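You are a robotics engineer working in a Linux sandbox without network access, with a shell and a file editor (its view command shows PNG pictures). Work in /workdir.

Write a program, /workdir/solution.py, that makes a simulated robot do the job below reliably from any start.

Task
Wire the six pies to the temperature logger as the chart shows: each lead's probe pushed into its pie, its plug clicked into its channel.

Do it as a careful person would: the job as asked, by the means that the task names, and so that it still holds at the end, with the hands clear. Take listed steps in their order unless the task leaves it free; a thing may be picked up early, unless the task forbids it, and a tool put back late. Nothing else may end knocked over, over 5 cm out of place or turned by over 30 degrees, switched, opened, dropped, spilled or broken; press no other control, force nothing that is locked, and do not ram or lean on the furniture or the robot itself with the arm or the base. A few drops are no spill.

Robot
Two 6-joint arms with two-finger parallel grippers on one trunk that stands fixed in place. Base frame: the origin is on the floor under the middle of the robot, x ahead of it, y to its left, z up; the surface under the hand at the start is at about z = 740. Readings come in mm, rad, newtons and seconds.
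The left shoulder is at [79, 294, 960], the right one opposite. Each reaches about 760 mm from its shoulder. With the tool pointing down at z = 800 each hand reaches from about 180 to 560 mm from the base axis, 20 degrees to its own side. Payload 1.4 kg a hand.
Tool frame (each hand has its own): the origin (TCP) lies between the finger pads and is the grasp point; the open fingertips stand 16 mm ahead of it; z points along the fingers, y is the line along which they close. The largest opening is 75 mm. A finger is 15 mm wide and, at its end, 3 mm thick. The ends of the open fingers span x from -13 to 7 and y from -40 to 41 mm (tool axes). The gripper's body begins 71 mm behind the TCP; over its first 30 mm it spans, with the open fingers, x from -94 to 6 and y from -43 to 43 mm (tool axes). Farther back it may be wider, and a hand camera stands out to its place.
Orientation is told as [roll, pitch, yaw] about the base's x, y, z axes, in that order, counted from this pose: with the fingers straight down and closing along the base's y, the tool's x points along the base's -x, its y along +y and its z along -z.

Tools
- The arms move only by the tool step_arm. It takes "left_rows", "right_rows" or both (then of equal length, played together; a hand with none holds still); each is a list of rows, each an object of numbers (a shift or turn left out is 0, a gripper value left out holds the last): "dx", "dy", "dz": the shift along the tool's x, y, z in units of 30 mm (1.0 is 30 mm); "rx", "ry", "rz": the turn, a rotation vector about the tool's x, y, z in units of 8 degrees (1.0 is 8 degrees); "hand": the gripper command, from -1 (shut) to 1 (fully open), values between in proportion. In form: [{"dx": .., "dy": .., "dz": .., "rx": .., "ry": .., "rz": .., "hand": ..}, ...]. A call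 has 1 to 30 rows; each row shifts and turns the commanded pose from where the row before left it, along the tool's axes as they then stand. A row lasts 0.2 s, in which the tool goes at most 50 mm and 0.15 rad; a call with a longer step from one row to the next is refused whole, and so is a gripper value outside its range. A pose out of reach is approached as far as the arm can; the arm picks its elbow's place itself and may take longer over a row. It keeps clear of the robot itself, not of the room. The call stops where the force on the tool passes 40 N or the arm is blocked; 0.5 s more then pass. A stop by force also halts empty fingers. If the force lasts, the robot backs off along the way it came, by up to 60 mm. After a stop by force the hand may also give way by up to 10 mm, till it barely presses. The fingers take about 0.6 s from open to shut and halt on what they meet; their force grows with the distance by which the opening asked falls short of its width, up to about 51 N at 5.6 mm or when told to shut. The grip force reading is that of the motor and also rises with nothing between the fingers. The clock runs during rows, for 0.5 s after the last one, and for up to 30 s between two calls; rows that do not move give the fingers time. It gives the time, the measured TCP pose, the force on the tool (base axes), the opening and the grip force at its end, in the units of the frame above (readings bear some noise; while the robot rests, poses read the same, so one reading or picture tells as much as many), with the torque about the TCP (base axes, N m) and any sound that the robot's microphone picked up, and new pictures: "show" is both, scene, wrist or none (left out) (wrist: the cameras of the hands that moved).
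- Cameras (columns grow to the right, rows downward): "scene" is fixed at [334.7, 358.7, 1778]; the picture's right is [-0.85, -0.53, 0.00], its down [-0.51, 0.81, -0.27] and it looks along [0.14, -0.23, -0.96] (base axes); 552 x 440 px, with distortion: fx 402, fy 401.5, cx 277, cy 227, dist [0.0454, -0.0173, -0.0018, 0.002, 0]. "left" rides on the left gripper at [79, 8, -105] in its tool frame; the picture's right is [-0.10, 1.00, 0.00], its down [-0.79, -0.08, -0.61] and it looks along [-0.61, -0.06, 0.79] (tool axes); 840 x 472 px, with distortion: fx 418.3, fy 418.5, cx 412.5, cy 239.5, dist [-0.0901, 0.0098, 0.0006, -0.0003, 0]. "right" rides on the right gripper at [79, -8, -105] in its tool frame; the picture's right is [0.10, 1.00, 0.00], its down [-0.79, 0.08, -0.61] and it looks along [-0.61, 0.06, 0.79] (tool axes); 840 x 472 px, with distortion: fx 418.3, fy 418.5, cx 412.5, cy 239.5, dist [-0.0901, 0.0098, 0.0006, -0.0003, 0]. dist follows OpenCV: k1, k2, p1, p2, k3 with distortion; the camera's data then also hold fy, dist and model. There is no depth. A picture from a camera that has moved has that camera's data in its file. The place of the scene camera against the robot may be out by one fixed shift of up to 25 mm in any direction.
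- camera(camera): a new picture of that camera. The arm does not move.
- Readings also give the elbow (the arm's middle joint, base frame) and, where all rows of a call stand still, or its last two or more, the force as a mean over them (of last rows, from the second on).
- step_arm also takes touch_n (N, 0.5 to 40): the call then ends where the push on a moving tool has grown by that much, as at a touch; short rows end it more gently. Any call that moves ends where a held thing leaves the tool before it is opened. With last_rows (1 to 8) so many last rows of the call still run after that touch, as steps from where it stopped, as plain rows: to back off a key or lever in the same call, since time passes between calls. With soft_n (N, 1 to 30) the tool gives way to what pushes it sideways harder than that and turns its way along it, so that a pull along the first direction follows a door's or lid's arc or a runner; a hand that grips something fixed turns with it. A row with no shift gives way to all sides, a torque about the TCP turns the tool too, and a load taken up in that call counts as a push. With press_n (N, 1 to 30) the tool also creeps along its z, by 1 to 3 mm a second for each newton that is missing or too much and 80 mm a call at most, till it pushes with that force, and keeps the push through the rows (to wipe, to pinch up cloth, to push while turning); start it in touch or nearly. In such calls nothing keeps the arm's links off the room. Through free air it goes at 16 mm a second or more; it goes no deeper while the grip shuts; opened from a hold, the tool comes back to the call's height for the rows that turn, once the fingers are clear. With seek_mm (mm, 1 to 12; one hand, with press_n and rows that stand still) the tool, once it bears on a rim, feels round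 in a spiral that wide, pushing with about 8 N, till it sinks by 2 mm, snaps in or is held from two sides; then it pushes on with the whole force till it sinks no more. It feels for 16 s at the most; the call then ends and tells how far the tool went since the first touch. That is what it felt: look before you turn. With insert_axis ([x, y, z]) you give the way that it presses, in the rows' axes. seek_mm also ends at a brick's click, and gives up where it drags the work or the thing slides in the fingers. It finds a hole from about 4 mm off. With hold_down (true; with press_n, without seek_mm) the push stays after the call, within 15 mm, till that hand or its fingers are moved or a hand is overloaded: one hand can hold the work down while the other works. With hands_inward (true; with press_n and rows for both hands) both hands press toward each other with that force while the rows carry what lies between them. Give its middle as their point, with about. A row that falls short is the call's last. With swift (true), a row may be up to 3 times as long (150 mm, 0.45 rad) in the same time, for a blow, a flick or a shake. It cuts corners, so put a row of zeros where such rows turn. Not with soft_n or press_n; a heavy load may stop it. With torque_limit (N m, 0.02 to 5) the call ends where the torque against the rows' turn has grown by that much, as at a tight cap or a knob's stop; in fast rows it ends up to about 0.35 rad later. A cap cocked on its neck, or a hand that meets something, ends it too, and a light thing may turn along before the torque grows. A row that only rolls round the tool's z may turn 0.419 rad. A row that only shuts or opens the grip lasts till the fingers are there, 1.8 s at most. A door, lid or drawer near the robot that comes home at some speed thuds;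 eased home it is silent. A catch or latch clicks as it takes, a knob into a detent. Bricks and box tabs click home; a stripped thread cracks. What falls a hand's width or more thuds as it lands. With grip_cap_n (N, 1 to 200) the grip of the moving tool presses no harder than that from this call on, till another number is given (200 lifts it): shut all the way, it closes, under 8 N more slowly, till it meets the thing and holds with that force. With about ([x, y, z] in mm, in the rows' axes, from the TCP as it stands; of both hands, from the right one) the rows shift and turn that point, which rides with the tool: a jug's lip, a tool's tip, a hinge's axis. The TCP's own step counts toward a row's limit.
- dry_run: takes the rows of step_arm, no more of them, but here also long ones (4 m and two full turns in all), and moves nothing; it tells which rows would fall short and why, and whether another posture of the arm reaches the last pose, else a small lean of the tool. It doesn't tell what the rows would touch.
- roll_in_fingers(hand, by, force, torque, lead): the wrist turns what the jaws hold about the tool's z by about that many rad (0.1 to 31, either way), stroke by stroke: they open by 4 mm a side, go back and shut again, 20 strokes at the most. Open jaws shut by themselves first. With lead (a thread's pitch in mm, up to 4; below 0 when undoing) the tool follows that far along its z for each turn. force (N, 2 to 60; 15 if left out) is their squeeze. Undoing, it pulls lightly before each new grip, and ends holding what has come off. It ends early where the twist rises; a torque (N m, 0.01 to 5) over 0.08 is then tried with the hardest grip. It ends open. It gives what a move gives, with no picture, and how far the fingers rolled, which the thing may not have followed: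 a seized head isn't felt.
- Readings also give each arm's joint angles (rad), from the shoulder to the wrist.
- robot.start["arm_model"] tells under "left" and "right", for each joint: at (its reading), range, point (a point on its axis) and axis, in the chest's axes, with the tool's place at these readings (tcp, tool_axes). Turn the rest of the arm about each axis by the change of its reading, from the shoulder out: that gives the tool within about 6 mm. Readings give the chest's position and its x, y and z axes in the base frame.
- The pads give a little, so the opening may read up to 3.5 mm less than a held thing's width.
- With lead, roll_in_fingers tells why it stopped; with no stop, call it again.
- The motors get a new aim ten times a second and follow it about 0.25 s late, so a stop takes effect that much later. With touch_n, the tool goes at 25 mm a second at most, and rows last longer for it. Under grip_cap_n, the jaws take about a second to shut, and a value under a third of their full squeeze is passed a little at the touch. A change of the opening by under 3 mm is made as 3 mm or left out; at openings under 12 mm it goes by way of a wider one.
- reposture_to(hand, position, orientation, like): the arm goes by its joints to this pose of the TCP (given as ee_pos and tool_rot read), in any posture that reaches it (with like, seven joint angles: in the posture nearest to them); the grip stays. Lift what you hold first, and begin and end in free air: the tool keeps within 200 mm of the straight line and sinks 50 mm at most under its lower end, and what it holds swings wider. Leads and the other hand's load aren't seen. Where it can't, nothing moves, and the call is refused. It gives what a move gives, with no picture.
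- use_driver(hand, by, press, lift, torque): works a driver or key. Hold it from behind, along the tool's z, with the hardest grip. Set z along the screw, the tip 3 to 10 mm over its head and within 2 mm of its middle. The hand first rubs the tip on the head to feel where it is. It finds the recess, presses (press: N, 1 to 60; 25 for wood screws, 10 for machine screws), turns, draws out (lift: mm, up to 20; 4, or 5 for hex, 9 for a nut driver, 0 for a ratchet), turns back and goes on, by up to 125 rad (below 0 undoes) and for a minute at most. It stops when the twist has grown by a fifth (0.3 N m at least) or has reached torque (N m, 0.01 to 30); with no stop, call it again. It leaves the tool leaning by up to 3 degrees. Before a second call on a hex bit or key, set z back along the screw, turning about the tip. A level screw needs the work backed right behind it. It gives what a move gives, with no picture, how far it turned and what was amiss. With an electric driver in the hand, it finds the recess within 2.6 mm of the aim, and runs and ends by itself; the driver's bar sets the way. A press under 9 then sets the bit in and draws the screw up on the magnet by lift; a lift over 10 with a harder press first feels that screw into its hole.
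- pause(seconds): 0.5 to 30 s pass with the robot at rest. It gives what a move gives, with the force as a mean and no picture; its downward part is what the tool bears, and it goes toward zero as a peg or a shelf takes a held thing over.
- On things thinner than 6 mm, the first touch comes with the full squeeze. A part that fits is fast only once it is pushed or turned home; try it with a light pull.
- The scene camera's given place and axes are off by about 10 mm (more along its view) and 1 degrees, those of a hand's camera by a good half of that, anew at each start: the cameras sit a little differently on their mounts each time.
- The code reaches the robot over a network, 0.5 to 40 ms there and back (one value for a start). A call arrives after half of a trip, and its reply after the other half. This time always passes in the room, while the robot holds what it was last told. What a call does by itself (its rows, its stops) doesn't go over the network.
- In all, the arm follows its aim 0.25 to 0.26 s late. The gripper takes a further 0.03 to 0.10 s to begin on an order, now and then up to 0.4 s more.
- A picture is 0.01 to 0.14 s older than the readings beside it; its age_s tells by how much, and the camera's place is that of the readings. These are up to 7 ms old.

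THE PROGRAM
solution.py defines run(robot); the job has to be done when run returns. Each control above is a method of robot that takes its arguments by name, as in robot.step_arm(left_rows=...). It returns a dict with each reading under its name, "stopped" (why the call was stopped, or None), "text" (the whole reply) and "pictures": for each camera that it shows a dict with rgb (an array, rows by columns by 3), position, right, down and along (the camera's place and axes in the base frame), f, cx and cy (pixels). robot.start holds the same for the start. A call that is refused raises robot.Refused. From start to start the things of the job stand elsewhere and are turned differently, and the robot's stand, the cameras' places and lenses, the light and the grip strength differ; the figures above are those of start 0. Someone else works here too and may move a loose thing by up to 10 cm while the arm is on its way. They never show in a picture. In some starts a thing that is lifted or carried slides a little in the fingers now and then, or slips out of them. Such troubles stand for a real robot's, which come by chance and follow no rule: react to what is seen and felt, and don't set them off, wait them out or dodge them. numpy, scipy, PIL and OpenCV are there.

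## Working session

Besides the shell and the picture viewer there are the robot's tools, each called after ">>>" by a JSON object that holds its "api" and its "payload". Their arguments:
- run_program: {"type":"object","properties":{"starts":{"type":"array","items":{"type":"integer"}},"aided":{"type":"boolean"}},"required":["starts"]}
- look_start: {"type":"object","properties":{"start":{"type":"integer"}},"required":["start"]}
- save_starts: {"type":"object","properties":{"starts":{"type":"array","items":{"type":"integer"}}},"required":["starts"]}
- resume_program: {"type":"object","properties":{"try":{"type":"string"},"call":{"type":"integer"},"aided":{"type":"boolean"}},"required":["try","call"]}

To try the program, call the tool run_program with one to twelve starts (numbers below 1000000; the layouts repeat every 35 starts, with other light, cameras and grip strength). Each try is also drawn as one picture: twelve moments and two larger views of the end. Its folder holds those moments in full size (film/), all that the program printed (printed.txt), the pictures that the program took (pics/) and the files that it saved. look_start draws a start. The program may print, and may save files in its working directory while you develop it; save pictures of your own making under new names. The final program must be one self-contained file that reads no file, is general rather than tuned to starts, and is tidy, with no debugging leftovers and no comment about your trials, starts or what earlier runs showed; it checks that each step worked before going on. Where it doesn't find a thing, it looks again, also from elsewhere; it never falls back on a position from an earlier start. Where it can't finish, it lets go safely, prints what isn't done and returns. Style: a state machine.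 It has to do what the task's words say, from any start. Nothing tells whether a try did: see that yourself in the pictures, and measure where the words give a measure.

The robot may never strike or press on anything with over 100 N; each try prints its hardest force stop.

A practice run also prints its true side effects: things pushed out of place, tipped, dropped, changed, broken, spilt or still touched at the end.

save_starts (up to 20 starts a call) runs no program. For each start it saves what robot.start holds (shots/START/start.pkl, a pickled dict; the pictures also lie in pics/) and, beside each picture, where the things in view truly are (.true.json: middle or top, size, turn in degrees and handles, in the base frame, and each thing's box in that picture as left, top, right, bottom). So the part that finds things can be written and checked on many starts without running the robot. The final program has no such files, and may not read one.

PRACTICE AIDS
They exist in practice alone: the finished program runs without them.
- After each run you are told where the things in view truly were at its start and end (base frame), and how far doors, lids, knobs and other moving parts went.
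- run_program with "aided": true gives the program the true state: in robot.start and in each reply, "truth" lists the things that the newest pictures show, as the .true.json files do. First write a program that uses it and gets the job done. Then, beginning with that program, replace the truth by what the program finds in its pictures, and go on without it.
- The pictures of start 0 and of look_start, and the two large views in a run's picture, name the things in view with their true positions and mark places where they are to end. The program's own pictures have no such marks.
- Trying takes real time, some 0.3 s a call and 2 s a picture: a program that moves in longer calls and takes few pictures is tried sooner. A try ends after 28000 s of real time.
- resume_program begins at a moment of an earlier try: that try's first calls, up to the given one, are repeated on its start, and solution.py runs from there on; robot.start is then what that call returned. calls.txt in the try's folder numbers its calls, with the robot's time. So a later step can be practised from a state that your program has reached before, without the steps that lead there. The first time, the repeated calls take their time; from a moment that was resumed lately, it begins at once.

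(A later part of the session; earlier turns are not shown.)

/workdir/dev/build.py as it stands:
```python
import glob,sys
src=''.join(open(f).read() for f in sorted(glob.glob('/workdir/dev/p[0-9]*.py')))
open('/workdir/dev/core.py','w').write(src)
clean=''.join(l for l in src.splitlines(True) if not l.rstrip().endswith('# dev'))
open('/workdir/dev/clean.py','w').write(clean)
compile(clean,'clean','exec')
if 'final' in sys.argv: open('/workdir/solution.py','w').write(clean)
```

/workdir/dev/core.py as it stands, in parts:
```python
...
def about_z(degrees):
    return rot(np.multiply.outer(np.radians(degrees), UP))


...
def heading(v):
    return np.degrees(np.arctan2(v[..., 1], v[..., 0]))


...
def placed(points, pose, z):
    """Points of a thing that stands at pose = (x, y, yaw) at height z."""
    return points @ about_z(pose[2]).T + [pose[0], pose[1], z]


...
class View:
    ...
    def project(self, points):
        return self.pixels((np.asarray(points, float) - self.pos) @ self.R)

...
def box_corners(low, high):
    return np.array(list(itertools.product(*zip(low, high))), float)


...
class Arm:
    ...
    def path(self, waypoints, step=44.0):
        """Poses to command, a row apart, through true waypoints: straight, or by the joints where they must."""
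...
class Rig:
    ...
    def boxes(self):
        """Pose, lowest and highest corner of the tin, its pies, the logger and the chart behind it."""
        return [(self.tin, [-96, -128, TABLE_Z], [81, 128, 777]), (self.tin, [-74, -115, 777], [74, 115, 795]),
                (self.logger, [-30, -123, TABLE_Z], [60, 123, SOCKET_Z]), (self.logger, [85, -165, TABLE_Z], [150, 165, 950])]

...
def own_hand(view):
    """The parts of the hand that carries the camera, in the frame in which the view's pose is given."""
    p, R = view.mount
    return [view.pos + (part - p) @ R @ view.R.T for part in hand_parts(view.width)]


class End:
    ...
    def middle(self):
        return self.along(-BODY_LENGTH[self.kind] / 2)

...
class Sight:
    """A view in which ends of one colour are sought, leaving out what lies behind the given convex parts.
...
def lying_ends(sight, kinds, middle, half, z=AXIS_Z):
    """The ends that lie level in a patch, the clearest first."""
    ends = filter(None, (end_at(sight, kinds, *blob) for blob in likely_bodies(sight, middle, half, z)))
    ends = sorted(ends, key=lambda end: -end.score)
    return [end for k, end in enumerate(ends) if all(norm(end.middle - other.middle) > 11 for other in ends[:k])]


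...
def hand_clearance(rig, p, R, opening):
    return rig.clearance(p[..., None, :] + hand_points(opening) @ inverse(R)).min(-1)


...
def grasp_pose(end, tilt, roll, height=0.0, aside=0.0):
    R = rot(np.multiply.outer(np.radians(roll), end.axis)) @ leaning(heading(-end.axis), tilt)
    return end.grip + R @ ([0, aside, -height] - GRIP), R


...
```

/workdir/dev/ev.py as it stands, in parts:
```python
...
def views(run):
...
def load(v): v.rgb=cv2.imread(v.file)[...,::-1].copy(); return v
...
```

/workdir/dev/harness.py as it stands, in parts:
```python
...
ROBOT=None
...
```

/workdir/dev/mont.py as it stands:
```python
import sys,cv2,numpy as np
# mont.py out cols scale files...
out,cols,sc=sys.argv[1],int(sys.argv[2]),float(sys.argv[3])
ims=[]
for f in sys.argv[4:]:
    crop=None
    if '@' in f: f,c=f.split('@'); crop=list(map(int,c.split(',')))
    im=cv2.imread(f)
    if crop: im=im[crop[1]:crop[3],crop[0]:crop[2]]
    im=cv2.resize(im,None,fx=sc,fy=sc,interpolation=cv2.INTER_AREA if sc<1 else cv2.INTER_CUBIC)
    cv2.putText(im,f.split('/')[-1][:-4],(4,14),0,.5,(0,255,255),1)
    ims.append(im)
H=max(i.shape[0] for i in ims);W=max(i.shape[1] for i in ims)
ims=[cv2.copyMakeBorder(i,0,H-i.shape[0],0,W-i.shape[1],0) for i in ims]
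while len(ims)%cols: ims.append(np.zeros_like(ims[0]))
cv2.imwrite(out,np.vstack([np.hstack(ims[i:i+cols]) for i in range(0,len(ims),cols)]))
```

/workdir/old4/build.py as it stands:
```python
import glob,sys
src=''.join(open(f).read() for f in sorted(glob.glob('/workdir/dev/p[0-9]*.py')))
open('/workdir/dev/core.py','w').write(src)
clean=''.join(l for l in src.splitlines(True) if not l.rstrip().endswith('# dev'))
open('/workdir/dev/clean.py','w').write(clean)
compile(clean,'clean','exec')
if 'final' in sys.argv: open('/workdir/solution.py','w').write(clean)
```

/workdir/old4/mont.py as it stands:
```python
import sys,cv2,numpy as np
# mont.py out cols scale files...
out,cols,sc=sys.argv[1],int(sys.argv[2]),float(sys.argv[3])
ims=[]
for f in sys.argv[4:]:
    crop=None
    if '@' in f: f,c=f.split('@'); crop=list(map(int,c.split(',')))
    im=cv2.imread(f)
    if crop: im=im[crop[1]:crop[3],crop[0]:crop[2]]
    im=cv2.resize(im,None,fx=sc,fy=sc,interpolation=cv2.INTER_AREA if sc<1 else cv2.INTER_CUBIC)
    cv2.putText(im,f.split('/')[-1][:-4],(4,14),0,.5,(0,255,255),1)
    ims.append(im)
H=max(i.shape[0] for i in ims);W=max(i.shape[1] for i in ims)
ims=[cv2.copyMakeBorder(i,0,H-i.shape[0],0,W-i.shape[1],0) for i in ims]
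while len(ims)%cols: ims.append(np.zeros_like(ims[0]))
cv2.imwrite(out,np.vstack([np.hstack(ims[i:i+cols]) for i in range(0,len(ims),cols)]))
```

```bash
cd /workdir; cat dev/ev.py; sed -n '/^def likely_bodies/,/^def lying_ends/p' dev/p3_ends.py; sed -n '/^def level_end/,/^def likely/p' dev/p3_ends.py | head -40; sed -n '/^def hand_parts/,/^class /p' dev/p3_ends.py | head -30
```

```text
import sys,time,pickle,glob,json; sys.path.insert(0,'dev')
from core import *
import harness as H
np.set_printoptions(precision=1,suppress=True,linewidth=200)
def views(run):
    out=[]; fh=open(f'runs/{run}/views.pkl','rb')
    files={f:np.array(json.load(open(f))['position']) for f in glob.glob(f'runs/{run}/pics/*t.json')}
    used=set()
    while 1:
        try: v=pickle.load(fh)
        except EOFError: break
        c=[f for f in sorted(files) if f.endswith(v.arm+'.json') and f not in used and norm(files[f]-v.read_pose[0])<.2]
        if not c: continue
        used.add(c[0]); v.file=c[0][:-4]+'png'; out.append(v)
    return out
def load(v): v.rgb=cv2.imread(v.file)[...,::-1].copy(); return v
def truths(vs):
    T={}
    for v in vs:
        for t in v.truth or []:
            if t['name'].endswith(('plug','probe')):
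                c,k=t['name'].split(); ax=-about_z(t['yaw']+90)[:,0]
                if ax[0]>0: ax=-ax
                T.setdefault((c,k),End(k,np.array(t['centre'])+ax*(11 if k=='plug' else 6),ax))
    return T
class FakeRig(Rig):
    def __init__(s,v): s.tin,s.logger=v.tin,v.logger
def one(run):
    vs=views(run); T=truths(vs); rows=[]
    for v in vs:
        if v.tag not in('over','close','hover') and not(run.startswith('012') and v.n in(65,67,69,71)and v.tin is not None and v.width>20): continue
        load(v); furn=[placed(box_corners(lo,hi),pose,0) for pose,lo,hi in FakeRig(v).boxes()[:3]]
        for c in COL[v.arm]:
            if (c,'plug') not in T or (c,'probe') not in T: continue
            s=Sight(v,c,furn+own_hand(v)); mid=(T[c,'plug'].middle+T[c,'probe'].middle)/2
            es=lying_ends(s,('plug','probe'),(380,mid[1]),(210,220))
            for k in('plug','probe'):
                t=T[c,k]; pts=t.along(np.linspace(-45,PIN_LENGTH[k]+8,9))[None]+np.array([[[0,14,0]],[[0,-14,0]]])
                sh,se=v.sample(pts,s.shown); vis=(sh*se).mean()
                near=[e for e in es if norm(e.middle-t.middle)<27 and all(norm(e.middle-t.middle)<=norm(e.middle-T[c,j].middle)+14 for j in('plug','probe'))]
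                e=min(near,key=lambda e:(e.kind!=k,-e.score)) if near else None
                if e is not None: e.used=True
                st='miss' if e is None else 'ok' if e.kind==k and e.axis@t.axis>.9 else 'flip' if e.kind==k else 'kind'
                rows.append((run,v.n,v.tag,c,k,st,vis,e,v))
            for e in es:
                if not hasattr(e,'used'): rows.append((run,v.n,v.tag,c,e.kind,'false',1,e,v))
    return rows
COL={'left':('green','blue','red'),'right':('black','white')}
if __name__=='__main__':
    from multiprocessing import Pool
    if len(sys.argv)>1: COL={'left':(),'right':('black','white')}
    rows=sum(Pool(2).map(one,[r.split('/')[-1] for r in sorted(glob.glob('runs/013*'))+['runs/012_start0']]),[])
    from collections import Counter
    for c in('green','blue','red','black','white'):
        r=[x for x in rows if x[3]==c and x[6]>.95]
        if r: print(c,dict(Counter((x[5],bool(x[7] and x[7].sure)) for x in r)),'ok score pct',np.percentile([x[7].score for x in r if x[5]=='ok'],[0,5,50]).round(2).tolist(),'q',np.percentile([x[7].quality for x in r if x[5]=='ok'],[0,5,50]).round(2).tolist())
    bad=[x for x in rows if x[5]!='ok' and (x[6]>.95 and x[5]=='miss' or x[7] and x[7].sure)]
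    ims=[]
    for x in bad[:36]:
        e=x[7] or truths(views(x[0]))[x[3],x[4]]
        im=H.draw(x[8],[e],None,55,2); cv2.putText(im,f'{x[0][-1]}.{x[1]} {x[3]} {x[4]} {x[5]}',(2,14),0,.5,(255,255,255),1)
        if x[7]: cv2.putText(im,f's{e.score:.2f} q{e.quality:.2f} f{e.filled:.2f} l{e.lead:.2f}',(2,212),0,.42,(255,255,255),1)
        ims.append(im)
    print(len(bad))
    while len(ims)%6: ims.append(ims[0]*0)
    if ims: cv2.imwrite('tmp/m.png',np.vstack([np.hstack(ims[i:i+6]) for i in range(0,len(ims),6)]))
def likely_bodies(sight, middle, half, z):
    """Middles and directions of the blobs in a patch that have the size of an end's body."""
    grid = plane_grid(middle[0] - half[0], middle[0] + half[0], middle[1] - half[1], middle[1] + half[1], z, 1.5)
    own, seen = sight.view.sample(grid, sight.own * sight.shown)
    offsets = 1.5 * np.stack(np.mgrid[-13:14, -13:14], -1)
    yaws, responses = np.arange(0, 180, 12), []
    for yaw in yaws:
        along, across = np.moveaxis(offsets @ about_z(yaw)[:2, :2], -1, 0)
        strips = [(np.abs(along) < 17) & (np.abs(across - at) < width) for at, width in ((0, 5), (-10, 2), (10, 2))]
        inner, *sides = (cv2.filter2D(own * seen, -1, strip / strip.sum()) for strip in strips)
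        responses.append(inner - .45 * np.sum(sides, 0))
    best = np.max(responses, 0)
    for _ in range(6):
        peak = np.unravel_index(best.argmax(), best.shape)
        if best[peak] < .4:
            return
        yaw = yaws[np.argmax([response[peak] for response in responses])]
        yield grid[peak], yaw
        best[np.all(np.abs((grid - grid[peak]) @ about_z(yaw)) < [34, 9, 1], -1)] = 0


def end_at(sight, kinds, middle, yaw):
    """The end that best explains a blob, with its score and whether its kind and direction are sure; or None."""
    fits = []
    for kind, flip in itertools.product(kinds, (0, 180)):
        place = level_end(kind, middle, yaw + flip)
        end = sight.refine(place, sight.search(place, (9, 3, 3))[0], np.full(3, 9.0))
        signs = np.array([sight.needle(end, 5, 11), sight.pointing(end), sight.needle(end, 17, 30) - .5])
        end.score = end.quality + np.nan_to_num(signs) @ [.1, .25, .3 if kind == "probe" else -.3]
        end.told = np.isfinite(signs[1:1 + len(kinds)]).all()
        fits.append(end)
    end, second = sorted(fits, key=lambda end: -end.score)[:2]
    across = sight.band(end, sight.own, 3 - BODY_LENGTH[end.kind], -2, [-10, -4, -2, 0, 2, 4, 10])
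    across = across.mean(0) if len(across) else np.zeros(7)
    end.filled = np.sort(across[1:6])[2] - .35 * across[[0, 6]].sum()
    end.lead = end.score - second.score
    end.sure = end.lead > (.08 if end.told else .25) and end.seen > .7 and end.quality > .45
    return end if end.score > .5 and end.quality > .33 and end.filled > .5 else None


def lying_ends(sight, kinds, middle, half, z=AXIS_Z):
def level_end(kind, middle, yaw):
    """Placing of an end that lies level: along, across, and turned in steps of 4 degrees."""
    def place(x):
        axis = about_z(yaw + 4 * x[:, 2])[..., 0]
        return End(kind, middle + x[:, :2] @ about_z(yaw).T[:2] + axis * BODY_LENGTH[kind] / 2, axis)
    return place


def pitched_end(kind, middle, yaw, eye):
    """Placing as in level_end, but with the rear held up by 18 degrees and steps of 6, on the same line of sight."""
    def place(x):
        level = level_end(kind, middle, yaw)(x)
        axis = (about_z(heading(level.axis)) @ about_y(np.maximum(18 + 6 * x[:, 3], 0)))[..., 0]
        toward = eye - level.middle
        centre = level.middle + toward * (End(kind, level.front, axis).raised / toward[:, 2])[:, None]
        return End(kind, centre + axis * BODY_LENGTH[kind] / 2, axis)
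    return place


def likely_bodies(sight, middle, half, z):
def hand_parts(width):
    """Corners of the convex parts of a gripper in its tool frame: both fingers and the body."""
    finger = np.array([[6, 0, 16], [6, 3.5, 16], [-4, 0, 16], [-4, 3.5, 16], [6, 0, -75], [6, 31, -55],
                       [6, 31, -75], [-80, 0, -58], [-70, 34, -50], [-60, 34, -75]]) + [0, width / 2, 0]
    return [finger, finger * [1, -1, 1], box_corners((-94, -60, -100), (0, 60, -57))]


def in_tool_frame(view):
    """The view with its camera's pose given in the frame of the hand that carries it."""
    view = copy.copy(view)
    view.pos, view.R = view.mount
    return view


def own_hand(view):
    """The parts of the hand that carries the camera, in the frame in which the view's pose is given."""
    p, R = view.mount
    return [view.pos + (part - p) @ R @ view.R.T for part in hand_parts(view.width)]


class End:
```

```bash
cd /workdir; cat > dev/t45.py <<'E'
import sys; sys.path.insert(0,'dev')
from ev import *
job=pickle.load(open(glob.glob('runs/027_start41/ck/749_*')[0],'rb')); rig=job.rig
H.log=lambda *a: print('   ',*a)
for v in views('027_start41'):
    if 749<v.n<768:
        load(v)
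        t=[t for t in v.truth if t['name']=='blue plug']
        furn=[placed(box_corners(lo,hi),pose,0) for pose,lo,hi in rig.boxes()]
        out=[]
        for hid in (furn+own_hand(v),own_hand(v)):
            es=lying_ends(Sight(v,'blue',hid),('plug',),(459,234),(120,120))
            out.append([(e.middle.round(),round(e.score,2),round(e.quality,2),round(e.seen,2),e.sure) for e in es])
        print(v.n,v.project([459,234,749]).round(),out, t and (t[0]['centre'],t[0]['yaw'],t[0]['tilt']))
        if es: e=es[0]
print(rig.tin,[ (t['name'],t['centre'],t.get('size'),t.get('yaw')) for t in v.truth if 'tin' in t['name'] or 'logger' in t['name']])
print((e.middle-[*rig.tin[:2],0])@about_z(rig.tin[2]),heading(-e.axis))
leans = np.array(list(itertools.product((0, 8, 16, 24), (0, 7, -7, 14, -14, 20, -20,28,-28))), float)
for op in (22,15):
  print(hand_clearance(rig,*grasp_pose(e,*leans.T),op).reshape(4,-1))
E
python3 dev/t45.py
```

```text
751 [264. 259.] [[], []] ([459.0, 234.0, 749.0], -60.0, 73)
753 [206. 264.] [[], [(array([474., 225., 746.]), np.float64(0.86), np.float64(0.72), np.float64(1.0), np.True_), (array([549., 113., 746.]), np.float64(0.58), np.float64(0.4), np.float64(1.0), np.False_)]] ([459.0, 234.0, 749.0], -60.0, 73)
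755 [330. 261.] [[], []] ([459.0, 234.0, 749.0], -60.0, 73)
757 [295. 331.] [[], []] ([459.0, 234.0, 749.0], -60.0, 73)
759 [235. 151.] [[], [(array([472., 227., 746.]), np.float64(0.95), np.float64(0.79), np.float64(1.0), np.True_), (array([524., 132., 746.]), np.float64(0.93), np.float64(0.47), np.float64(1.0), np.True_)]] ([459.0, 234.0, 749.0], -60.0, 73)
761 [168. 325.] [[], [(array([472., 222., 746.]), np.float64(0.64), np.float64(0.69), np.float64(0.75), np.False_)]] ([459.0, 234.0, 749.0], -60.0, 73)
763 [369. 333.] [[], [(array([478., 227., 746.]), np.float64(0.74), np.float64(0.64), np.float64(1.0), np.True_)]] ([459.0, 234.0, 749.0], -60.0, 73)
765 [ 84. 200.] [[], [(array([469., 224., 746.]), np.float64(0.89), np.float64(0.73), np.float64(1.0), np.True_)]] ([459.0, 234.0, 749.0], -60.0, 73)
767 [335.  77.] [[], [(array([471., 231., 746.]), np.float64(0.55), np.float64(0.52), np.float64(1.0), np.True_)]] ([459.0, 234.0, 749.0], -60.0, 73)
[450.3 102.9   2.1] []
[ 25.7 127.4 745.9] 9.263536222462918
[[-15.2 -17.4 -17.8 -16.3 -18.  -15.8 -16.2 -14.  -18. ]
 [-16.9 -16.8 -17.4 -16.6 -18.5 -16.2 -17.3 -14.5 -18.4]
 [-17.4 -17.  -18.5 -17.  -17.4 -16.1 -18.2 -15.1 -18.2]
 [-17.5 -17.2 -17.8 -16.2 -17.7 -16.3 -18.1 -15.7 -18.1]]
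[[-15.2 -14.3 -17.4 -13.6 -18.3 -12.6 -16.5 -10.9 -18.4]
 [-14.6 -14.5 -17.  -13.9 -18.3 -13.  -17.8 -11.5 -18.1]
 [-15.8 -14.8 -18.4 -13.6 -18.2 -13.4 -18.1 -12.  -18.3]
 [-17.5 -15.4 -17.3 -14.  -17.4 -13.9 -18.3 -12.6 -18.5]]
```

```bash
cd /workdir; grep -B12 "not seen from the side" runs/027_start48/log.txt | cut -c1-170; ls runs/027_start48/dbg | awk -F_ '$1>=380 && $1<=394' | tr '\n' ' '; python3 dev/mont.py tmp/m.png 4 1.5 $(ls runs/027_start48/dbg/* | awk -F/ '{split($4,a,"_"); if(a[1]>=380 && a[1]<=392) print}')
```

```text
[385 366] nudge left asked 32.7 left [  3.5  11.6 -20.9] F [-0.9 -0.8  2.7]
[386 366] watch [0.1 0.5 7. ] swing 87.6 q0.75 seen1.00 w11.3
[386 366] aim 66 lead 8.0 lever 4.7 slid [-0.2  0.  -1.4] [-0.9 -0.8  2.7] 4.8
[387 368] nudge left asked 35.8 left [  5.   12.  -18.3] F [-1.2 -0.8  2.6]
[388 368] watch [-0.9  1.1 10.7] swing 75.8 q0.75 seen1.00 w11.3
[388 368] aim 53 lead 13.4 lever 4.2 slid [-1.1  0.6  2.3] [-1.2 -0.8  2.6] 4.9
[389 369] nudge left asked 30.5 left [  6.8  13.1 -16.5] F [-2.6 -0.8 -0.6]
[390 369] watch [-2.1  1.5 11.6] swing 65.2 q0.75 seen1.00 w11.3
[390 369] aim 46 lead 19.3 lever 4.2 slid [-2.4  1.   3.2] [-2.6 -0.8 -0.6] 6.1
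[391 372] RESYNC left stopped in row 4 (right hand): the held thing left the tool; the commanded pose is now the measured one [ -2.2 -11.8  15.6]
[391 372] nudge left asked 28.0 left [  2.3   7.2 -11.8] F [ 0.6 -0.2 -0.5]
[392 372] watch [-5.3  1.3  8.1] swing 15.8 q0.29 seen1.00 w0.0
[392 372] TROUBLE the held white plug is not seen from the side
0382_watch.png 0386_watch.png 0388_watch.png 0390_watch.png 0392_watch.png 0393_trouble.png 
```

View /workdir/tmp/m.png

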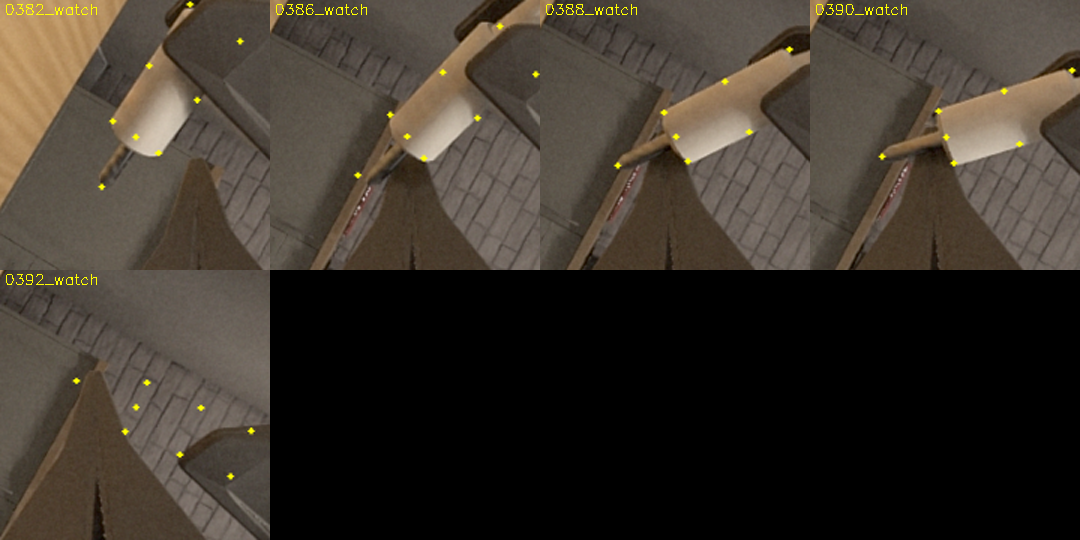

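```bash
cd /workdir; cat > solution.py <<'E'
import sys; sys.path.insert(0,'/workdir/dev')
from core import *
import harness as H
H.STOP=lambda job: job.state=='choose' and (sum(t.failures for t in job.tasks)>=4 or H.ROBOT.t>1080)
E
cp solution.py tmp/stub_full.py; mkdir -p old5; cp dev/p[0-9]*.py old5/; python3 dev/build.py; python3 -c "
import solution"
```

```text
(no output)
```

>>> {"api": "run_program", "payload": {"starts": [84,87,88,89,90,92,93,94,95,98,99,100], "aided": true}}

```text
start 84: the program ran to its end; ended at 419 s after 439 calls; force stops 0; side effects: none; picture: runs/031_start84/film.png
truly, at the start (base frame, mm): red lead middle [548.0, 406.0, 743.0]; red probe middle [414.0, 399.0, 746.0], turned -79.0 degrees; red plug middle [427.0, 363.0, 746.0], turned -79.0 degrees; blue lead middle [463.0, 213.0, 743.0]; blue probe middle [329.0, 226.0, 746.0], turned -87.0 degrees; blue plug middle [337.0, 188.0, 746.0], turned -87.0 degrees; green lead middle [590.0, 133.0, 742.0]; green probe middle [486.0, 137.0, 746.0], turned -86.0 degrees; green plug middle [495.0, 99.0, 746.0], turned -86.0 degrees; black lead middle [507.0, -284.0, 743.0]; black probe middle [379.0, -244.0, 746.0], turned -99.0 degrees; black plug middle [379.0, -283.0, 746.0], turned -99.0 degrees; white lead middle [402.0, -384.0, 743.0]; white probe middle [297.0, -300.0, 746.0], turned -120.0 degrees; white plug middle [283.0, -336.0, 746.0], turned -120.0 degrees; purple lead middle [479.0, -544.0, 743.0]
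truly, at the end (base frame, mm): red lead middle [548.0, 406.0, 743.0]; red probe middle [414.0, 399.0, 746.0], turned -79.0 degrees; red plug middle [427.0, 363.0, 746.0], turned -79.0 degrees; blue lead middle [463.0, 213.0, 743.0]; blue probe middle [329.0, 226.0, 746.0], turned -87.0 degrees; blue plug middle [337.0, 188.0, 746.0], turned -87.0 degrees; green lead middle [528.0, 70.0, 752.0]; green probe middle [524.0, 153.0, 746.0], turned 2.0 degrees; green plug middle [488.0, 123.0, 748.0], turned 143.0 degrees; black lead middle [381.0, -246.0, 892.0]; black probe middle [322.0, -267.0, 798.0], turned -99.0 degrees; black plug middle [406.0, -115.0, 807.0], turned -20.0 degrees; white lead middle [385.0, -402.0, 743.0]; white probe middle [256.0, -374.0, 746.0], turned -98.0 degrees; white plug middle [260.0, -387.0, 746.0], turned -101.0 degrees; purple lead middle [479.0, -544.0, 743.0]
hover: the logger is not where it was
hover: the logger is not where it was
pick: the green probe has moved
pick: the fingers did not close on the green probe alone
not done: the green plug, the green probe, the blue probe, the blue plug, the red probe, the red plug, the white probe, the white plug, the purple plug, the purple probe

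start 87: the program ran to its end; ended at 938 s after 1047 calls; force stops 1, the hardest at 40 N; side effects: none; picture: runs/031_start87/film.png
truly, at the start (base frame, mm): red lead middle [463.0, 435.0, 743.0]; red probe middle [329.0, 451.0, 746.0], turned -88.0 degrees; red plug middle [336.0, 413.0, 746.0], turned -88.0 degrees; blue lead middle [467.0, 363.0, 743.0]; blue probe middle [334.0, 368.0, 746.0], turned -84.0 degrees; blue plug middle [344.0, 331.0, 746.0], turned -84.0 degrees; green lead middle [475.0, 279.0, 743.0]; green probe middle [346.0, 242.0, 746.0], turned -65.0 degrees; green plug middle [367.0, 210.0, 746.0], turned -65.0 degrees; black lead middle [441.0, -189.0, 743.0]; black probe middle [317.0, -138.0, 746.0], turned -104.0 degrees; black plug middle [314.0, -176.0, 746.0], turned -104.0 degrees; white lead middle [358.0, -271.0, 743.0]; white probe middle [224.0, -265.0, 746.0], turned -84.0 degrees; white plug middle [234.0, -302.0, 746.0], turned -84.0 degrees; purple lead middle [423.0, -429.0, 743.0]
truly, at the end (base frame, mm): red lead middle [331.0, 18.0, 841.0]; red probe middle [252.0, 117.0, 798.0], turned -157.0 degrees; red plug middle [425.0, 47.0, 807.0], turned -18.0 degrees; blue lead middle [423.0, 51.0, 837.0]; blue probe middle [334.0, 118.0, 798.0], turned -108.0 degrees; blue plug middle [428.0, -25.0, 807.0], turned -51.0 degrees; green lead middle [355.0, 26.0, 832.0]; green probe middle [253.0, 35.0, 798.0], turned 107.0 degrees; green plug middle [423.0, 119.0, 807.0], turned -133.0 degrees; black lead middle [390.0, 123.0, 813.0]; black probe middle [335.0, 36.0, 798.0], turned -49.0 degrees; black plug middle [424.0, 83.0, 807.0], turned -25.0 degrees; white lead middle [367.0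, -6.0, 817.0]; white probe middle [254.0, -47.0, 798.0], turned -15.0 degrees; white plug middle [426.0, 11.0, 807.0], turned -33.0 degrees; purple lead middle [412.0, -70.0, 803.0]
all six pies are wired

start 88: the program ran to its end; ended at 922 s after 1008 calls; force stops 0; side effects: none; picture: runs/031_start88/film.png
truly, at the start (base frame, mm): red lead middle [452.0, 355.0, 743.0]; red probe middle [318.0, 367.0, 746.0], turned -87.0 degrees; red plug middle [326.0, 329.0, 746.0], turned -87.0 degrees; blue lead middle [470.0, 254.0, 743.0]; blue probe middle [337.0, 238.0, 746.0], turned -75.0 degrees; blue plug middle [353.0, 203.0, 746.0], turned -75.0 degrees; green lead middle [495.0, 129.0, 742.0]; green probe middle [374.0, 142.0, 746.0], turned -95.0 degrees; green plug middle [376.0, 103.0, 746.0], turned -95.0 degrees; black lead middle [408.0, -271.0, 743.0]; black probe middle [274.0, -278.0, 746.0], turned -79.0 degrees; black plug middle [288.0, -314.0, 746.0], turned -79.0 degrees; white lead middle [444.0, -400.0, 743.0]; white probe middle [317.0, -355.0, 746.0], turned -107.0 degrees; white plug middle [318.0, -391.0, 746.0], turned -101.0 degrees; purple lead middle [495.0, -450.0, 743.0]
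truly, at the end (base frame, mm): red lead middle [405.0, -37.0, 839.0]; red probe middle [296.0, 21.0, 798.0], turned -134.0 degrees; red plug middle [472.0, -62.0, 807.0], turned 43.0 degrees; blue lead middle [441.0, -79.0, 828.0]; blue probe middle [378.0, 15.0, 798.0], turned -123.0 degrees; blue plug middle [472.0, -134.0, 807.0], turned -133.0 degrees; green lead middle [398.0, -70.0, 843.0]; green probe middle [291.0, -61.0, 798.0], turned 173.0 degrees; green plug middle [472.0, 10.0, 807.0], turned -116.0 degrees; black lead middle [451.0, 10.0, 815.0]; black probe middle [373.0, -66.0, 798.0], turned -57.0 degrees; black plug middle [472.0, -26.0, 807.0], turned -67.0 degrees; white lead middle [396.0, -135.0, 820.0]; white probe middle [286.0, -143.0, 798.0], turned -29.0 degrees; white plug middle [472.0, -98.0, 807.0], turned -79.0 degrees; purple lead middle [424.0, -149.0, 827.0]
all six pies are wired

start 89: the program ran to its end; ended at 640 s after 669 calls; force stops 0; side effects: none; picture: runs/031_start89/film.png
truly, at the start (base frame, mm): red lead middle [384.0, 367.0, 743.0]; red probe middle [267.0, 433.0, 746.0], turned -111.0 degrees; red plug middle [260.0, 395.0, 746.0], turned -111.0 degrees; blue lead middle [402.0, 318.0, 744.0]; blue probe middle [272.0, 345.0, 746.0], turned -102.0 degrees; blue plug middle [275.0, 314.0, 746.0], turned -94.0 degrees; green lead middle [487.0, 127.0, 743.0]; green probe middle [390.0, 219.0, 746.0], turned -125.0 degrees; green plug middle [373.0, 184.0, 746.0], turned -125.0 degrees; black lead middle [388.0, -176.0, 743.0]; black probe middle [254.0, -187.0, 746.0], turned -77.0 degrees; black plug middle [269.0, -222.0, 746.0], turned -77.0 degrees; white lead middle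 [452.0, -241.0, 743.0]; white probe middle [321.0, -270.0, 746.0], turned -69.0 degrees; white plug middle [340.0, -304.0, 746.0], turned -69.0 degrees; purple lead middle [465.0, -354.0, 743.0]
truly, at the end (base frame, mm): red plug middle [260.0, 395.0, 746.0], turned -111.0 degrees; blue lead middle [402.0, 318.0, 744.0]; green lead middle [442.0, 148.0, 747.0]; black lead middle [432.0, 91.0, 822.0]; black probe middle [374.0, -3.0, 798.0], turned -28.0 degrees; black plug middle [457.0, 61.0, 809.0], turned -57.0 degrees; white lead middle [399.0, 4.0, 835.0]; white probe middle [290.0, -82.0, 798.0], turned -35.0 degrees; white plug middle [465.0, -10.0, 808.0], turned -33.0 degrees; purple lead middle [435.0, -82.0, 821.0]; purple probe middle [371.0, -85.0, 798.0], turned -101.0 degrees; purple plug middle [474.0, -82.0, 807.0], turned -74.0 degrees; pie tin middle [327.0, -1.0, 766.0], turned -92.0 degrees; temperature logger middle [481.0, 10.0, 769.0], turned -83.0 degrees
swing: the held green plug is not seen from the side
seek: the green plug is not found
swing: the held green probe is not seen from the side
swing: the held green probe is not seen from the side
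not done: the green plug, the green probe, the blue probe, the blue plug, the red probe, the red plug

start 90: the program ran to its end; ended at 994 s after 1054 calls; force stops 5, the hardest at 50 N; side effects: lg tin was pushed out of place; picture: runs/031_start90/film.png
truly, at the start (base frame, mm): red lead middle [422.0, 410.0, 743.0]; red probe middle [290.0, 436.0, 746.0], turned -93.0 degrees; red plug middle [294.0, 398.0, 746.0], turned -94.0 degrees; blue lead middle [436.0, 336.0, 743.0]; blue probe middle [302.0, 336.0, 746.0], turned -82.0 degrees; blue plug middle [313.0, 300.0, 746.0], turned -82.0 degrees; green lead middle [498.0, 178.0, 743.0]; green probe middle [397.0, 266.0, 746.0], turned -122.0 degrees; green plug middle [381.0, 230.0, 746.0], turned -122.0 degrees; black lead middle [540.0, -189.0, 743.0]; black probe middle [407.0, -172.0, 746.0], turned -89.0 degrees; black plug middle [414.0, -210.0, 746.0], turned -89.0 degrees; white lead middle [545.0, -268.0, 743.0]; white probe middle [413.0, -288.0, 746.0], turned -73.0 degrees; white plug middle [429.0, -323.0, 746.0], turned -73.0 degrees; purple lead middle [526.0, -383.0, 743.0]
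truly, at the end (base frame, mm): blue lead middle [420.0, 144.0, 845.0]; blue probe middle [357.0, 265.0, 798.0], turned -159.0 degrees; blue plug middle [426.0, 46.0, 807.0], turned -75.0 degrees; green lead middle [337.0, 264.0, 852.0]; green probe middle [249.0, 223.0, 798.0], turned 157.0 degrees; green plug middle [414.0, 189.0, 807.0], turned -105.0 degrees; black lead middle [400.0, 233.0, 813.0]; black plug middle [417.0, 154.0, 807.0], turned -23.0 degrees; white lead middle [348.0, 159.0, 831.0]; white probe middle [216.0, 148.0, 798.0], turned -77.0 degrees; white plug middle [423.0, 82.0, 807.0], turned -19.0 degrees; purple lead middle [378.0, 47.0, 813.0]; purple probe middle [291.0, 115.0, 798.0], turned -118.0 degrees; purple plug middle [429.0, 10.0, 807.0], turned -75.0 degrees; pie tin middle [281.0, 209.0, 766.0], turned -114.0 degrees; temperature logger middle [440.0, 101.0, 767.0], turned -85.0 degrees
hover: the tin is not where it was
swing: the right arm has not followed its commands
seek: the red plug is not found
pick: the red plug has moved
not done: the red probe, the red plug

start 92: the program ran to its end; ended at 1117 s after 1299 calls; force stops 8, the hardest at 45 N; side effects: none; picture: runs/031_start92/film.png
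truly, at the start (base frame, mm): red lead middle [498.0, 352.0, 743.0]; red probe middle [372.0, 398.0, 746.0], turned -101.0 degrees; red plug middle [370.0, 359.0, 746.0], turned -101.0 degrees; blue lead middle [353.0, 269.0, 743.0]; blue probe middle [219.0, 275.0, 746.0], turned -84.0 degrees; blue plug middle [229.0, 238.0, 746.0], turned -84.0 degrees; green lead middle [465.0, 171.0, 743.0]; green probe middle [333.0, 149.0, 746.0], turned -72.0 degrees; green plug middle [351.0, 115.0, 746.0], turned -72.0 degrees; black lead middle [448.0, -242.0, 743.0]; black probe middle [314.0, -252.0, 746.0], turned -57.0 degrees; black plug middle [340.0, -280.0, 746.0], turned -57.0 degrees; white lead middle [377.0, -362.0, 743.0]; white probe middle [244.0, -369.0, 746.0], turned -78.0 degrees; white plug middle [257.0, -405.0, 746.0], turned -78.0 degrees; purple lead middle [347.0, -533.0, 743.0]
truly, at the end (base frame, mm): red lead middle [312.0, -89.0, 833.0]; red plug middle [422.0, -62.0, 807.0], turned -17.0 degrees; blue lead middle [383.0, -68.0, 825.0]; blue probe middle [321.0, 1.0, 798.0], turned -128.0 degrees; blue plug middle [422.0, -134.0, 807.0], turned -5.0 degrees; green lead middle [340.0, -80.0, 826.0]; green probe middle [237.0, -79.0, 798.0], turned 100.0 degrees; green plug middle [422.0, 10.0, 807.0], turned -119.0 degrees; black lead middle [421.0, -17.0, 831.0]; black probe middle [319.0, -81.0, 798.0], turned -54.0 degrees; black plug middle [422.0, -26.0, 807.0], turned -68.0 degrees; white lead middle [366.0, -116.0, 829.0]; white probe middle [234.0, -161.0, 798.0], turned -49.0 degrees; white plug middle [422.0, -98.0, 807.0], turned 13.0 degrees; purple lead middle [372.0, -154.0, 821.0]; purple probe middle [316.0, -163.0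, 798.0], turned 34.0 degrees
push: the left arm has no room to push
push: the right arm has no room to push
all six pies are wired

start 93: the program ran to its end; ended at 915 s after 1036 calls; force stops 3, the hardest at 41 N; side effects: none; picture: runs/031_start93/film.png
truly, at the start (base frame, mm): red lead middle [481.0, 571.0, 743.0]; red probe middle [362.0, 509.0, 746.0], turned -54.0 degrees; red plug middle [389.0, 482.0, 746.0], turned -54.0 degrees; blue lead middle [501.0, 375.0, 742.0]; blue probe middle [370.0, 399.0, 746.0], turned -93.0 degrees; blue plug middle [374.0, 361.0, 746.0], turned -93.0 degrees; green lead middle [499.0, 275.0, 742.0]; green probe middle [377.0, 298.0, 746.0], turned -108.0 degrees; green plug middle [371.0, 260.0, 746.0], turned -108.0 degrees; black lead middle [378.0, -152.0, 743.0]; black probe middle [256.0, -98.0, 746.0], turned -105.0 degrees; black plug middle [252.0, -136.0, 746.0], turned -106.0 degrees; white lead middle [446.0, -193.0, 744.0]; white probe middle [308.0, -223.0, 746.0], turned -64.0 degrees; white plug middle [342.0, -256.0, 746.0], turned -78.0 degrees; purple lead middle [454.0, -277.0, 743.0]
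truly, at the end (base frame, mm): red lead middle [400.0, 115.0, 829.0]; red plug middle [459.0, 83.0, 809.0], turned 75.0 degrees; blue lead middle [447.0, 80.0, 820.0]; blue probe middle [367.0, 152.0, 798.0], turned -102.0 degrees; blue plug middle [457.0, 12.0, 807.0], turned -81.0 degrees; green lead middle [378.0, 145.0, 829.0]; green plug middle [462.0, 156.0, 807.0], turned -92.0 degrees; black lead middle [436.0, 153.0, 812.0]; black probe middle [367.0, 70.0, 798.0], turned -45.0 degrees; black plug middle [461.0, 120.0, 807.0], turned -56.0 degrees; white lead middle [387.0, 65.0, 825.0]; white probe middle [285.0, -12.0, 798.0], turned -29.0 degrees; white plug middle [458.0, 48.0, 807.0], turned 56.0 degrees; purple lead middle [420.0, -17.0, 820.0]; purple probe middle [367.0, -12.0, 798.0], turned -93.0 degrees; purple plug middle [456.0, -24.0, 807.0], turned -72.0 degrees
push: the red plug does not snap in
not done: the red plug

start 94: the program ran to its end; ended at 1103 s after 1179 calls; force stops 1, the hardest at 40 N; side effects: none; picture: runs/031_start94/film.png
truly, at the start (base frame, mm): red lead middle [490.0, 284.0, 743.0]; red probe middle [377.0, 356.0, 746.0], turned -114.0 degrees; red plug middle [367.0, 319.0, 746.0], turned -114.0 degrees; blue lead middle [524.0, 197.0, 743.0]; blue probe middle [400.0, 248.0, 746.0], turned -104.0 degrees; blue plug middle [396.0, 210.0, 746.0], turned -104.0 degrees; green lead middle [557.0, 132.0, 742.0]; green probe middle [423.0, 143.0, 746.0], turned -67.0 degrees; green plug middle [443.0, 110.0, 746.0], turned -67.0 degrees; black lead middle [465.0, -236.0, 743.0]; black probe middle [332.0, -262.0, 746.0], turned -64.0 degrees; black plug middle [354.0, -294.0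, 746.0], turned -64.0 degrees; white lead middle [383.0, -342.0, 743.0]; white probe middle [249.0, -335.0, 746.0], turned -84.0 degrees; white plug middle [259.0, -373.0, 746.0], turned -84.0 degrees; purple lead middle [535.0, -593.0, 743.0]
truly, at the end (base frame, mm): red lead middle [404.0, -48.0, 844.0]; red probe middle [294.0, 7.0, 798.0], turned -133.0 degrees; red plug middle [471.0, -48.0, 807.0], turned -46.0 degrees; blue lead middle [440.0, -80.0, 831.0]; blue probe middle [376.0, 7.0, 798.0], turned -127.0 degrees; blue plug middle [470.0, -120.0, 807.0], turned -109.0 degrees; green lead middle [431.0, -61.0, 833.0]; green probe middle [294.0, -75.0, 798.0], turned 86.0 degrees; green plug middle [471.0, 24.0, 807.0], turned -109.0 degrees; black lead middle [451.0, 14.0, 820.0]; black probe middle [376.0, -75.0, 798.0], turned -61.0 degrees; black plug middle [471.0, -12.0, 807.0], turned -67.0 degrees; white lead middle [424.0, -145.0, 818.0]; white probe middle [294.0, -157.0, 798.0], turned -71.0 degrees; white plug middle [470.0, -85.0, 807.0], turned -47.0 degrees; purple lead middle [527.0, -202.0, 779.0]
pick: stopped in row 2 (right hand): the force on the tool passed its limit at 40 N (the readings are from after the stop); the commanded pose is now the measured one
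enter: the white probe does not find its hole
not done: the purple probe

start 95: the program ran to its end; ended at 931 s after 1030 calls; force stops 1, the hardest at 40 N; side effects: none; picture: runs/031_start95/film.png
truly, at the start (base frame, mm): red lead middle [409.0, 408.0, 743.0]; red probe middle [276.0, 397.0, 746.0], turned -77.0 degrees; red plug middle [290.0, 361.0, 746.0], turned -77.0 degrees; blue lead middle [473.0, 222.0, 743.0]; blue probe middle [355.0, 286.0, 746.0], turned -111.0 degrees; blue plug middle [348.0, 250.0, 746.0], turned -107.0 degrees; green lead middle [359.0, 193.0, 743.0]; green probe middle [226.0, 207.0, 746.0], turned -87.0 degrees; green plug middle [233.0, 169.0, 746.0], turned -87.0 degrees; black lead middle [492.0, -253.0, 742.0]; black probe middle [389.0, -210.0, 746.0], turned -112.0 degrees; black plug middle [381.0, -247.0, 746.0], turned -112.0 degrees; white lead middle [434.0, -347.0, 743.0]; white probe middle [303.0, -317.0, 746.0], turned -94.0 degrees; white plug middle [306.0, -356.0, 746.0], turned -94.0 degrees; purple lead middle [505.0, -468.0, 743.0]
truly, at the end (base frame, mm): red lead middle [343.0, 36.0, 817.0]; red probe middle [241.0, 62.0, 798.0], turned -169.0 degrees; red plug middle [423.0, 8.0, 809.0], turned 64.0 degrees; blue lead middle [386.0, -25.0, 817.0]; blue probe middle [323.0, 58.0, 798.0], turned -119.0 degrees; blue plug middle [420.0, -64.0, 807.0], turned -19.0 degrees; green lead middle [340.0, 49.0, 825.0]; green probe middle [237.0, -20.0, 798.0], turned 131.0 degrees; green plug middle [426.0, 80.0, 807.0], turned -102.0 degrees; black lead middle [390.0, 72.0, 826.0]; black probe middle [319.0, -24.0, 798.0], turned -58.0 degrees; black plug middle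 [425.0, 44.0, 807.0], turned -61.0 degrees; white lead middle [364.0, -25.0, 847.0]; white probe middle [234.0, -102.0, 798.0], turned -58.0 degrees; white plug middle [422.0, -28.0, 807.0], turned -8.0 degrees; purple lead middle [380.0, -51.0, 900.0]
all six pies are wired

start 98: the program ran to its end; ended at 968 s after 1061 calls; force stops 0; side effects: none; picture: runs/031_start98/film.png
truly, at the start (base frame, mm): red lead middle [528.0, 427.0, 744.0]; red probe middle [405.0, 484.0, 746.0], turned -119.0 degrees; red plug middle [413.0, 462.0, 746.0], turned -124.0 degrees; blue lead middle [518.0, 443.0, 743.0]; blue probe middle [397.0, 384.0, 746.0], turned -54.0 degrees; blue plug middle [425.0, 356.0, 746.0], turned -60.0 degrees; green lead middle [427.0, 329.0, 742.0]; green probe middle [291.0, 334.0, 746.0], turned -68.0 degrees; green plug middle [311.0, 301.0, 746.0], turned -68.0 degrees; black lead middle [444.0, -144.0, 744.0]; black probe middle [313.0, -116.0, 746.0], turned -95.0 degrees; black plug middle [317.0, -153.0, 746.0], turned -88.0 degrees; white lead middle [387.0, -194.0, 743.0]; white probe middle [254.0, -216.0, 746.0], turned -73.0 degrees; white plug middle [271.0, -250.0, 746.0], turned -72.0 degrees; purple lead middle [467.0, -415.0, 743.0]
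truly, at the end (base frame, mm): red lead middle [403.0, 131.0, 833.0]; red probe middle [285.0, 161.0, 798.0], turned -180.0 degrees; red plug middle [460.0, 81.0, 807.0], turned -16.0 degrees; blue lead middle [444.0, 108.0, 845.0]; blue probe middle [367.0, 159.0, 798.0], turned -142.0 degrees; blue plug middle [464.0, 9.0, 807.0], turned -102.0 degrees; green lead middle [400.0, 106.0, 836.0]; green probe middle [283.0, 79.0, 798.0], turned 79.0 degrees; green plug middle [455.0, 153.0, 807.0], turned -93.0 degrees; black lead middle [426.0, 161.0, 819.0]; black probe middle [365.0, 78.0, 798.0], turned -49.0 degrees; black plug middle [458.0, 117.0, 807.0], turned -27.0 degrees; white lead middle [402.0, 70.0, 831.0]; white probe middle [282.0, -3.0, 798.0], turned -53.0 degrees; white plug middle [462.0, 45.0, 807.0], turned -75.0 degrees; purple lead middle [425.0, -7.0, 821.0]
seek: the blue plug is not found
seek: the blue plug is not found
all six pies are wired

start 99: the program ran to its end; ended at 1122 s after 1190 calls; force stops 0; side effects: none; picture: runs/031_start99/film.png
truly, at the start (base frame, mm): red lead middle [426.0, 396.0, 743.0]; red probe middle [299.0, 439.0, 746.0], turned -100.0 degrees; red plug middle [298.0, 401.0, 746.0], turned -100.0 degrees; blue lead middle [439.0, 287.0, 743.0]; blue probe middle [319.0, 346.0, 746.0], turned -108.0 degrees; blue plug middle [313.0, 308.0, 746.0], turned -108.0 degrees; green lead middle [471.0, 193.0, 744.0]; green probe middle [362.0, 253.0, 746.0], turned -115.0 degrees; green plug middle [351.0, 215.0, 746.0], turned -115.0 degrees; black lead middle [457.0, -177.0, 743.0]; black probe middle [327.0, -142.0, 746.0], turned -97.0 degrees; black plug middle [329.0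, -180.0, 746.0], turned -97.0 degrees; white lead middle [330.0, -322.0, 743.0]; white probe middle [215.0, -252.0, 746.0], turned -113.0 degrees; white plug middle [206.0, -289.0, 746.0], turned -113.0 degrees; purple lead middle [425.0, -331.0, 743.0]
truly, at the end (base frame, mm): red lead middle [360.0, 51.0, 845.0]; red probe middle [252.0, 102.0, 798.0], turned -142.0 degrees; red plug middle [427.0, 35.0, 807.0], turned 47.0 degrees; blue lead middle [402.0, 11.0, 835.0]; blue probe middle [334.0, 99.0, 798.0], turned -114.0 degrees; blue plug middle [431.0, -37.0, 807.0], turned -49.0 degrees; green lead middle [363.0, 25.0, 834.0]; green probe middle [249.0, 20.0, 798.0], turned 163.0 degrees; green plug middle [423.0, 107.0, 807.0], turned -108.0 degrees; black lead middle [375.0, 109.0, 814.0]; black probe middle [331.0, 18.0, 798.0], turned -22.0 degrees; black plug middle [425.0, 71.0, 807.0], turned 5.0 degrees; white lead middle [379.0, -61.0, 838.0]; white probe middle [246.0, -62.0, 798.0], turned -25.0 degrees; white plug middle [429.0, -1.0, 807.0], turned -46.0 degrees; purple lead middle [389.0, -62.0, 821.0]
seek: the white probe is not found
seek: the white probe is not found
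enter: the white plug is not in the fingers
all six pies are wired

start 100: the program ran to its end; ended at 925 s after 1024 calls; force stops 0; side effects: none; picture: runs/031_start100/film.png
truly, at the start (base frame, mm): red lead middle [610.0, 343.0, 743.0]; red probe middle [490.0, 402.0, 746.0], turned -108.0 degrees; red plug middle [484.0, 364.0, 746.0], turned -108.0 degrees; blue lead middle [575.0, 180.0, 743.0]; blue probe middle [453.0, 236.0, 746.0], turned -106.0 degrees; blue plug middle [448.0, 198.0, 746.0], turned -106.0 degrees; green lead middle [514.0, 68.0, 743.0]; green probe middle [391.0, 121.0, 746.0], turned -105.0 degrees; green plug middle [387.0, 82.0, 746.0], turned -105.0 degrees; black lead middle [507.0, -254.0, 742.0]; black probe middle [373.0, -280.0, 746.0], turned -61.0 degrees; black plug middle [397.0, -311.0, 746.0], turned -61.0 degrees; white lead middle [467.0, -386.0, 743.0]; white probe middle [336.0, -361.0, 746.0], turned -92.0 degrees; white plug middle [340.0, -399.0, 746.0], turned -92.0 degrees; purple lead middle [537.0, -459.0, 743.0]
truly, at the end (base frame, mm): red lead middle [427.0, -87.0, 833.0]; red probe middle [329.0, -7.0, 798.0], turned -123.0 degrees; red plug middle [496.0, -71.0, 807.0], turned -35.0 degrees; blue lead middle [498.0, -55.0, 838.0]; blue probe middle [411.0, -1.0, 798.0], turned -114.0 degrees; blue plug middle [508.0, -142.0, 807.0], turned 15.0 degrees; green lead middle [433.0, -91.0, 822.0]; green probe middle [335.0, -88.0, 798.0], turned -157.0 degrees; green plug middle [484.0, 0.0, 807.0], turned -120.0 degrees; black lead middle [502.0, -13.0, 815.0]; black probe middle [417.0, -83.0, 798.0], turned -68.0 degrees; black plug middle [490.0, -35.0,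 807.0], turned -96.0 degrees; white lead middle [454.0, -143.0, 820.0]; white probe middle [341.0, -170.0, 798.0], turned -80.0 degrees; white plug middle [502.0, -106.0, 807.0], turned 87.0 degrees; purple lead middle [492.0, -225.0, 829.0]
all six pies are wired
```

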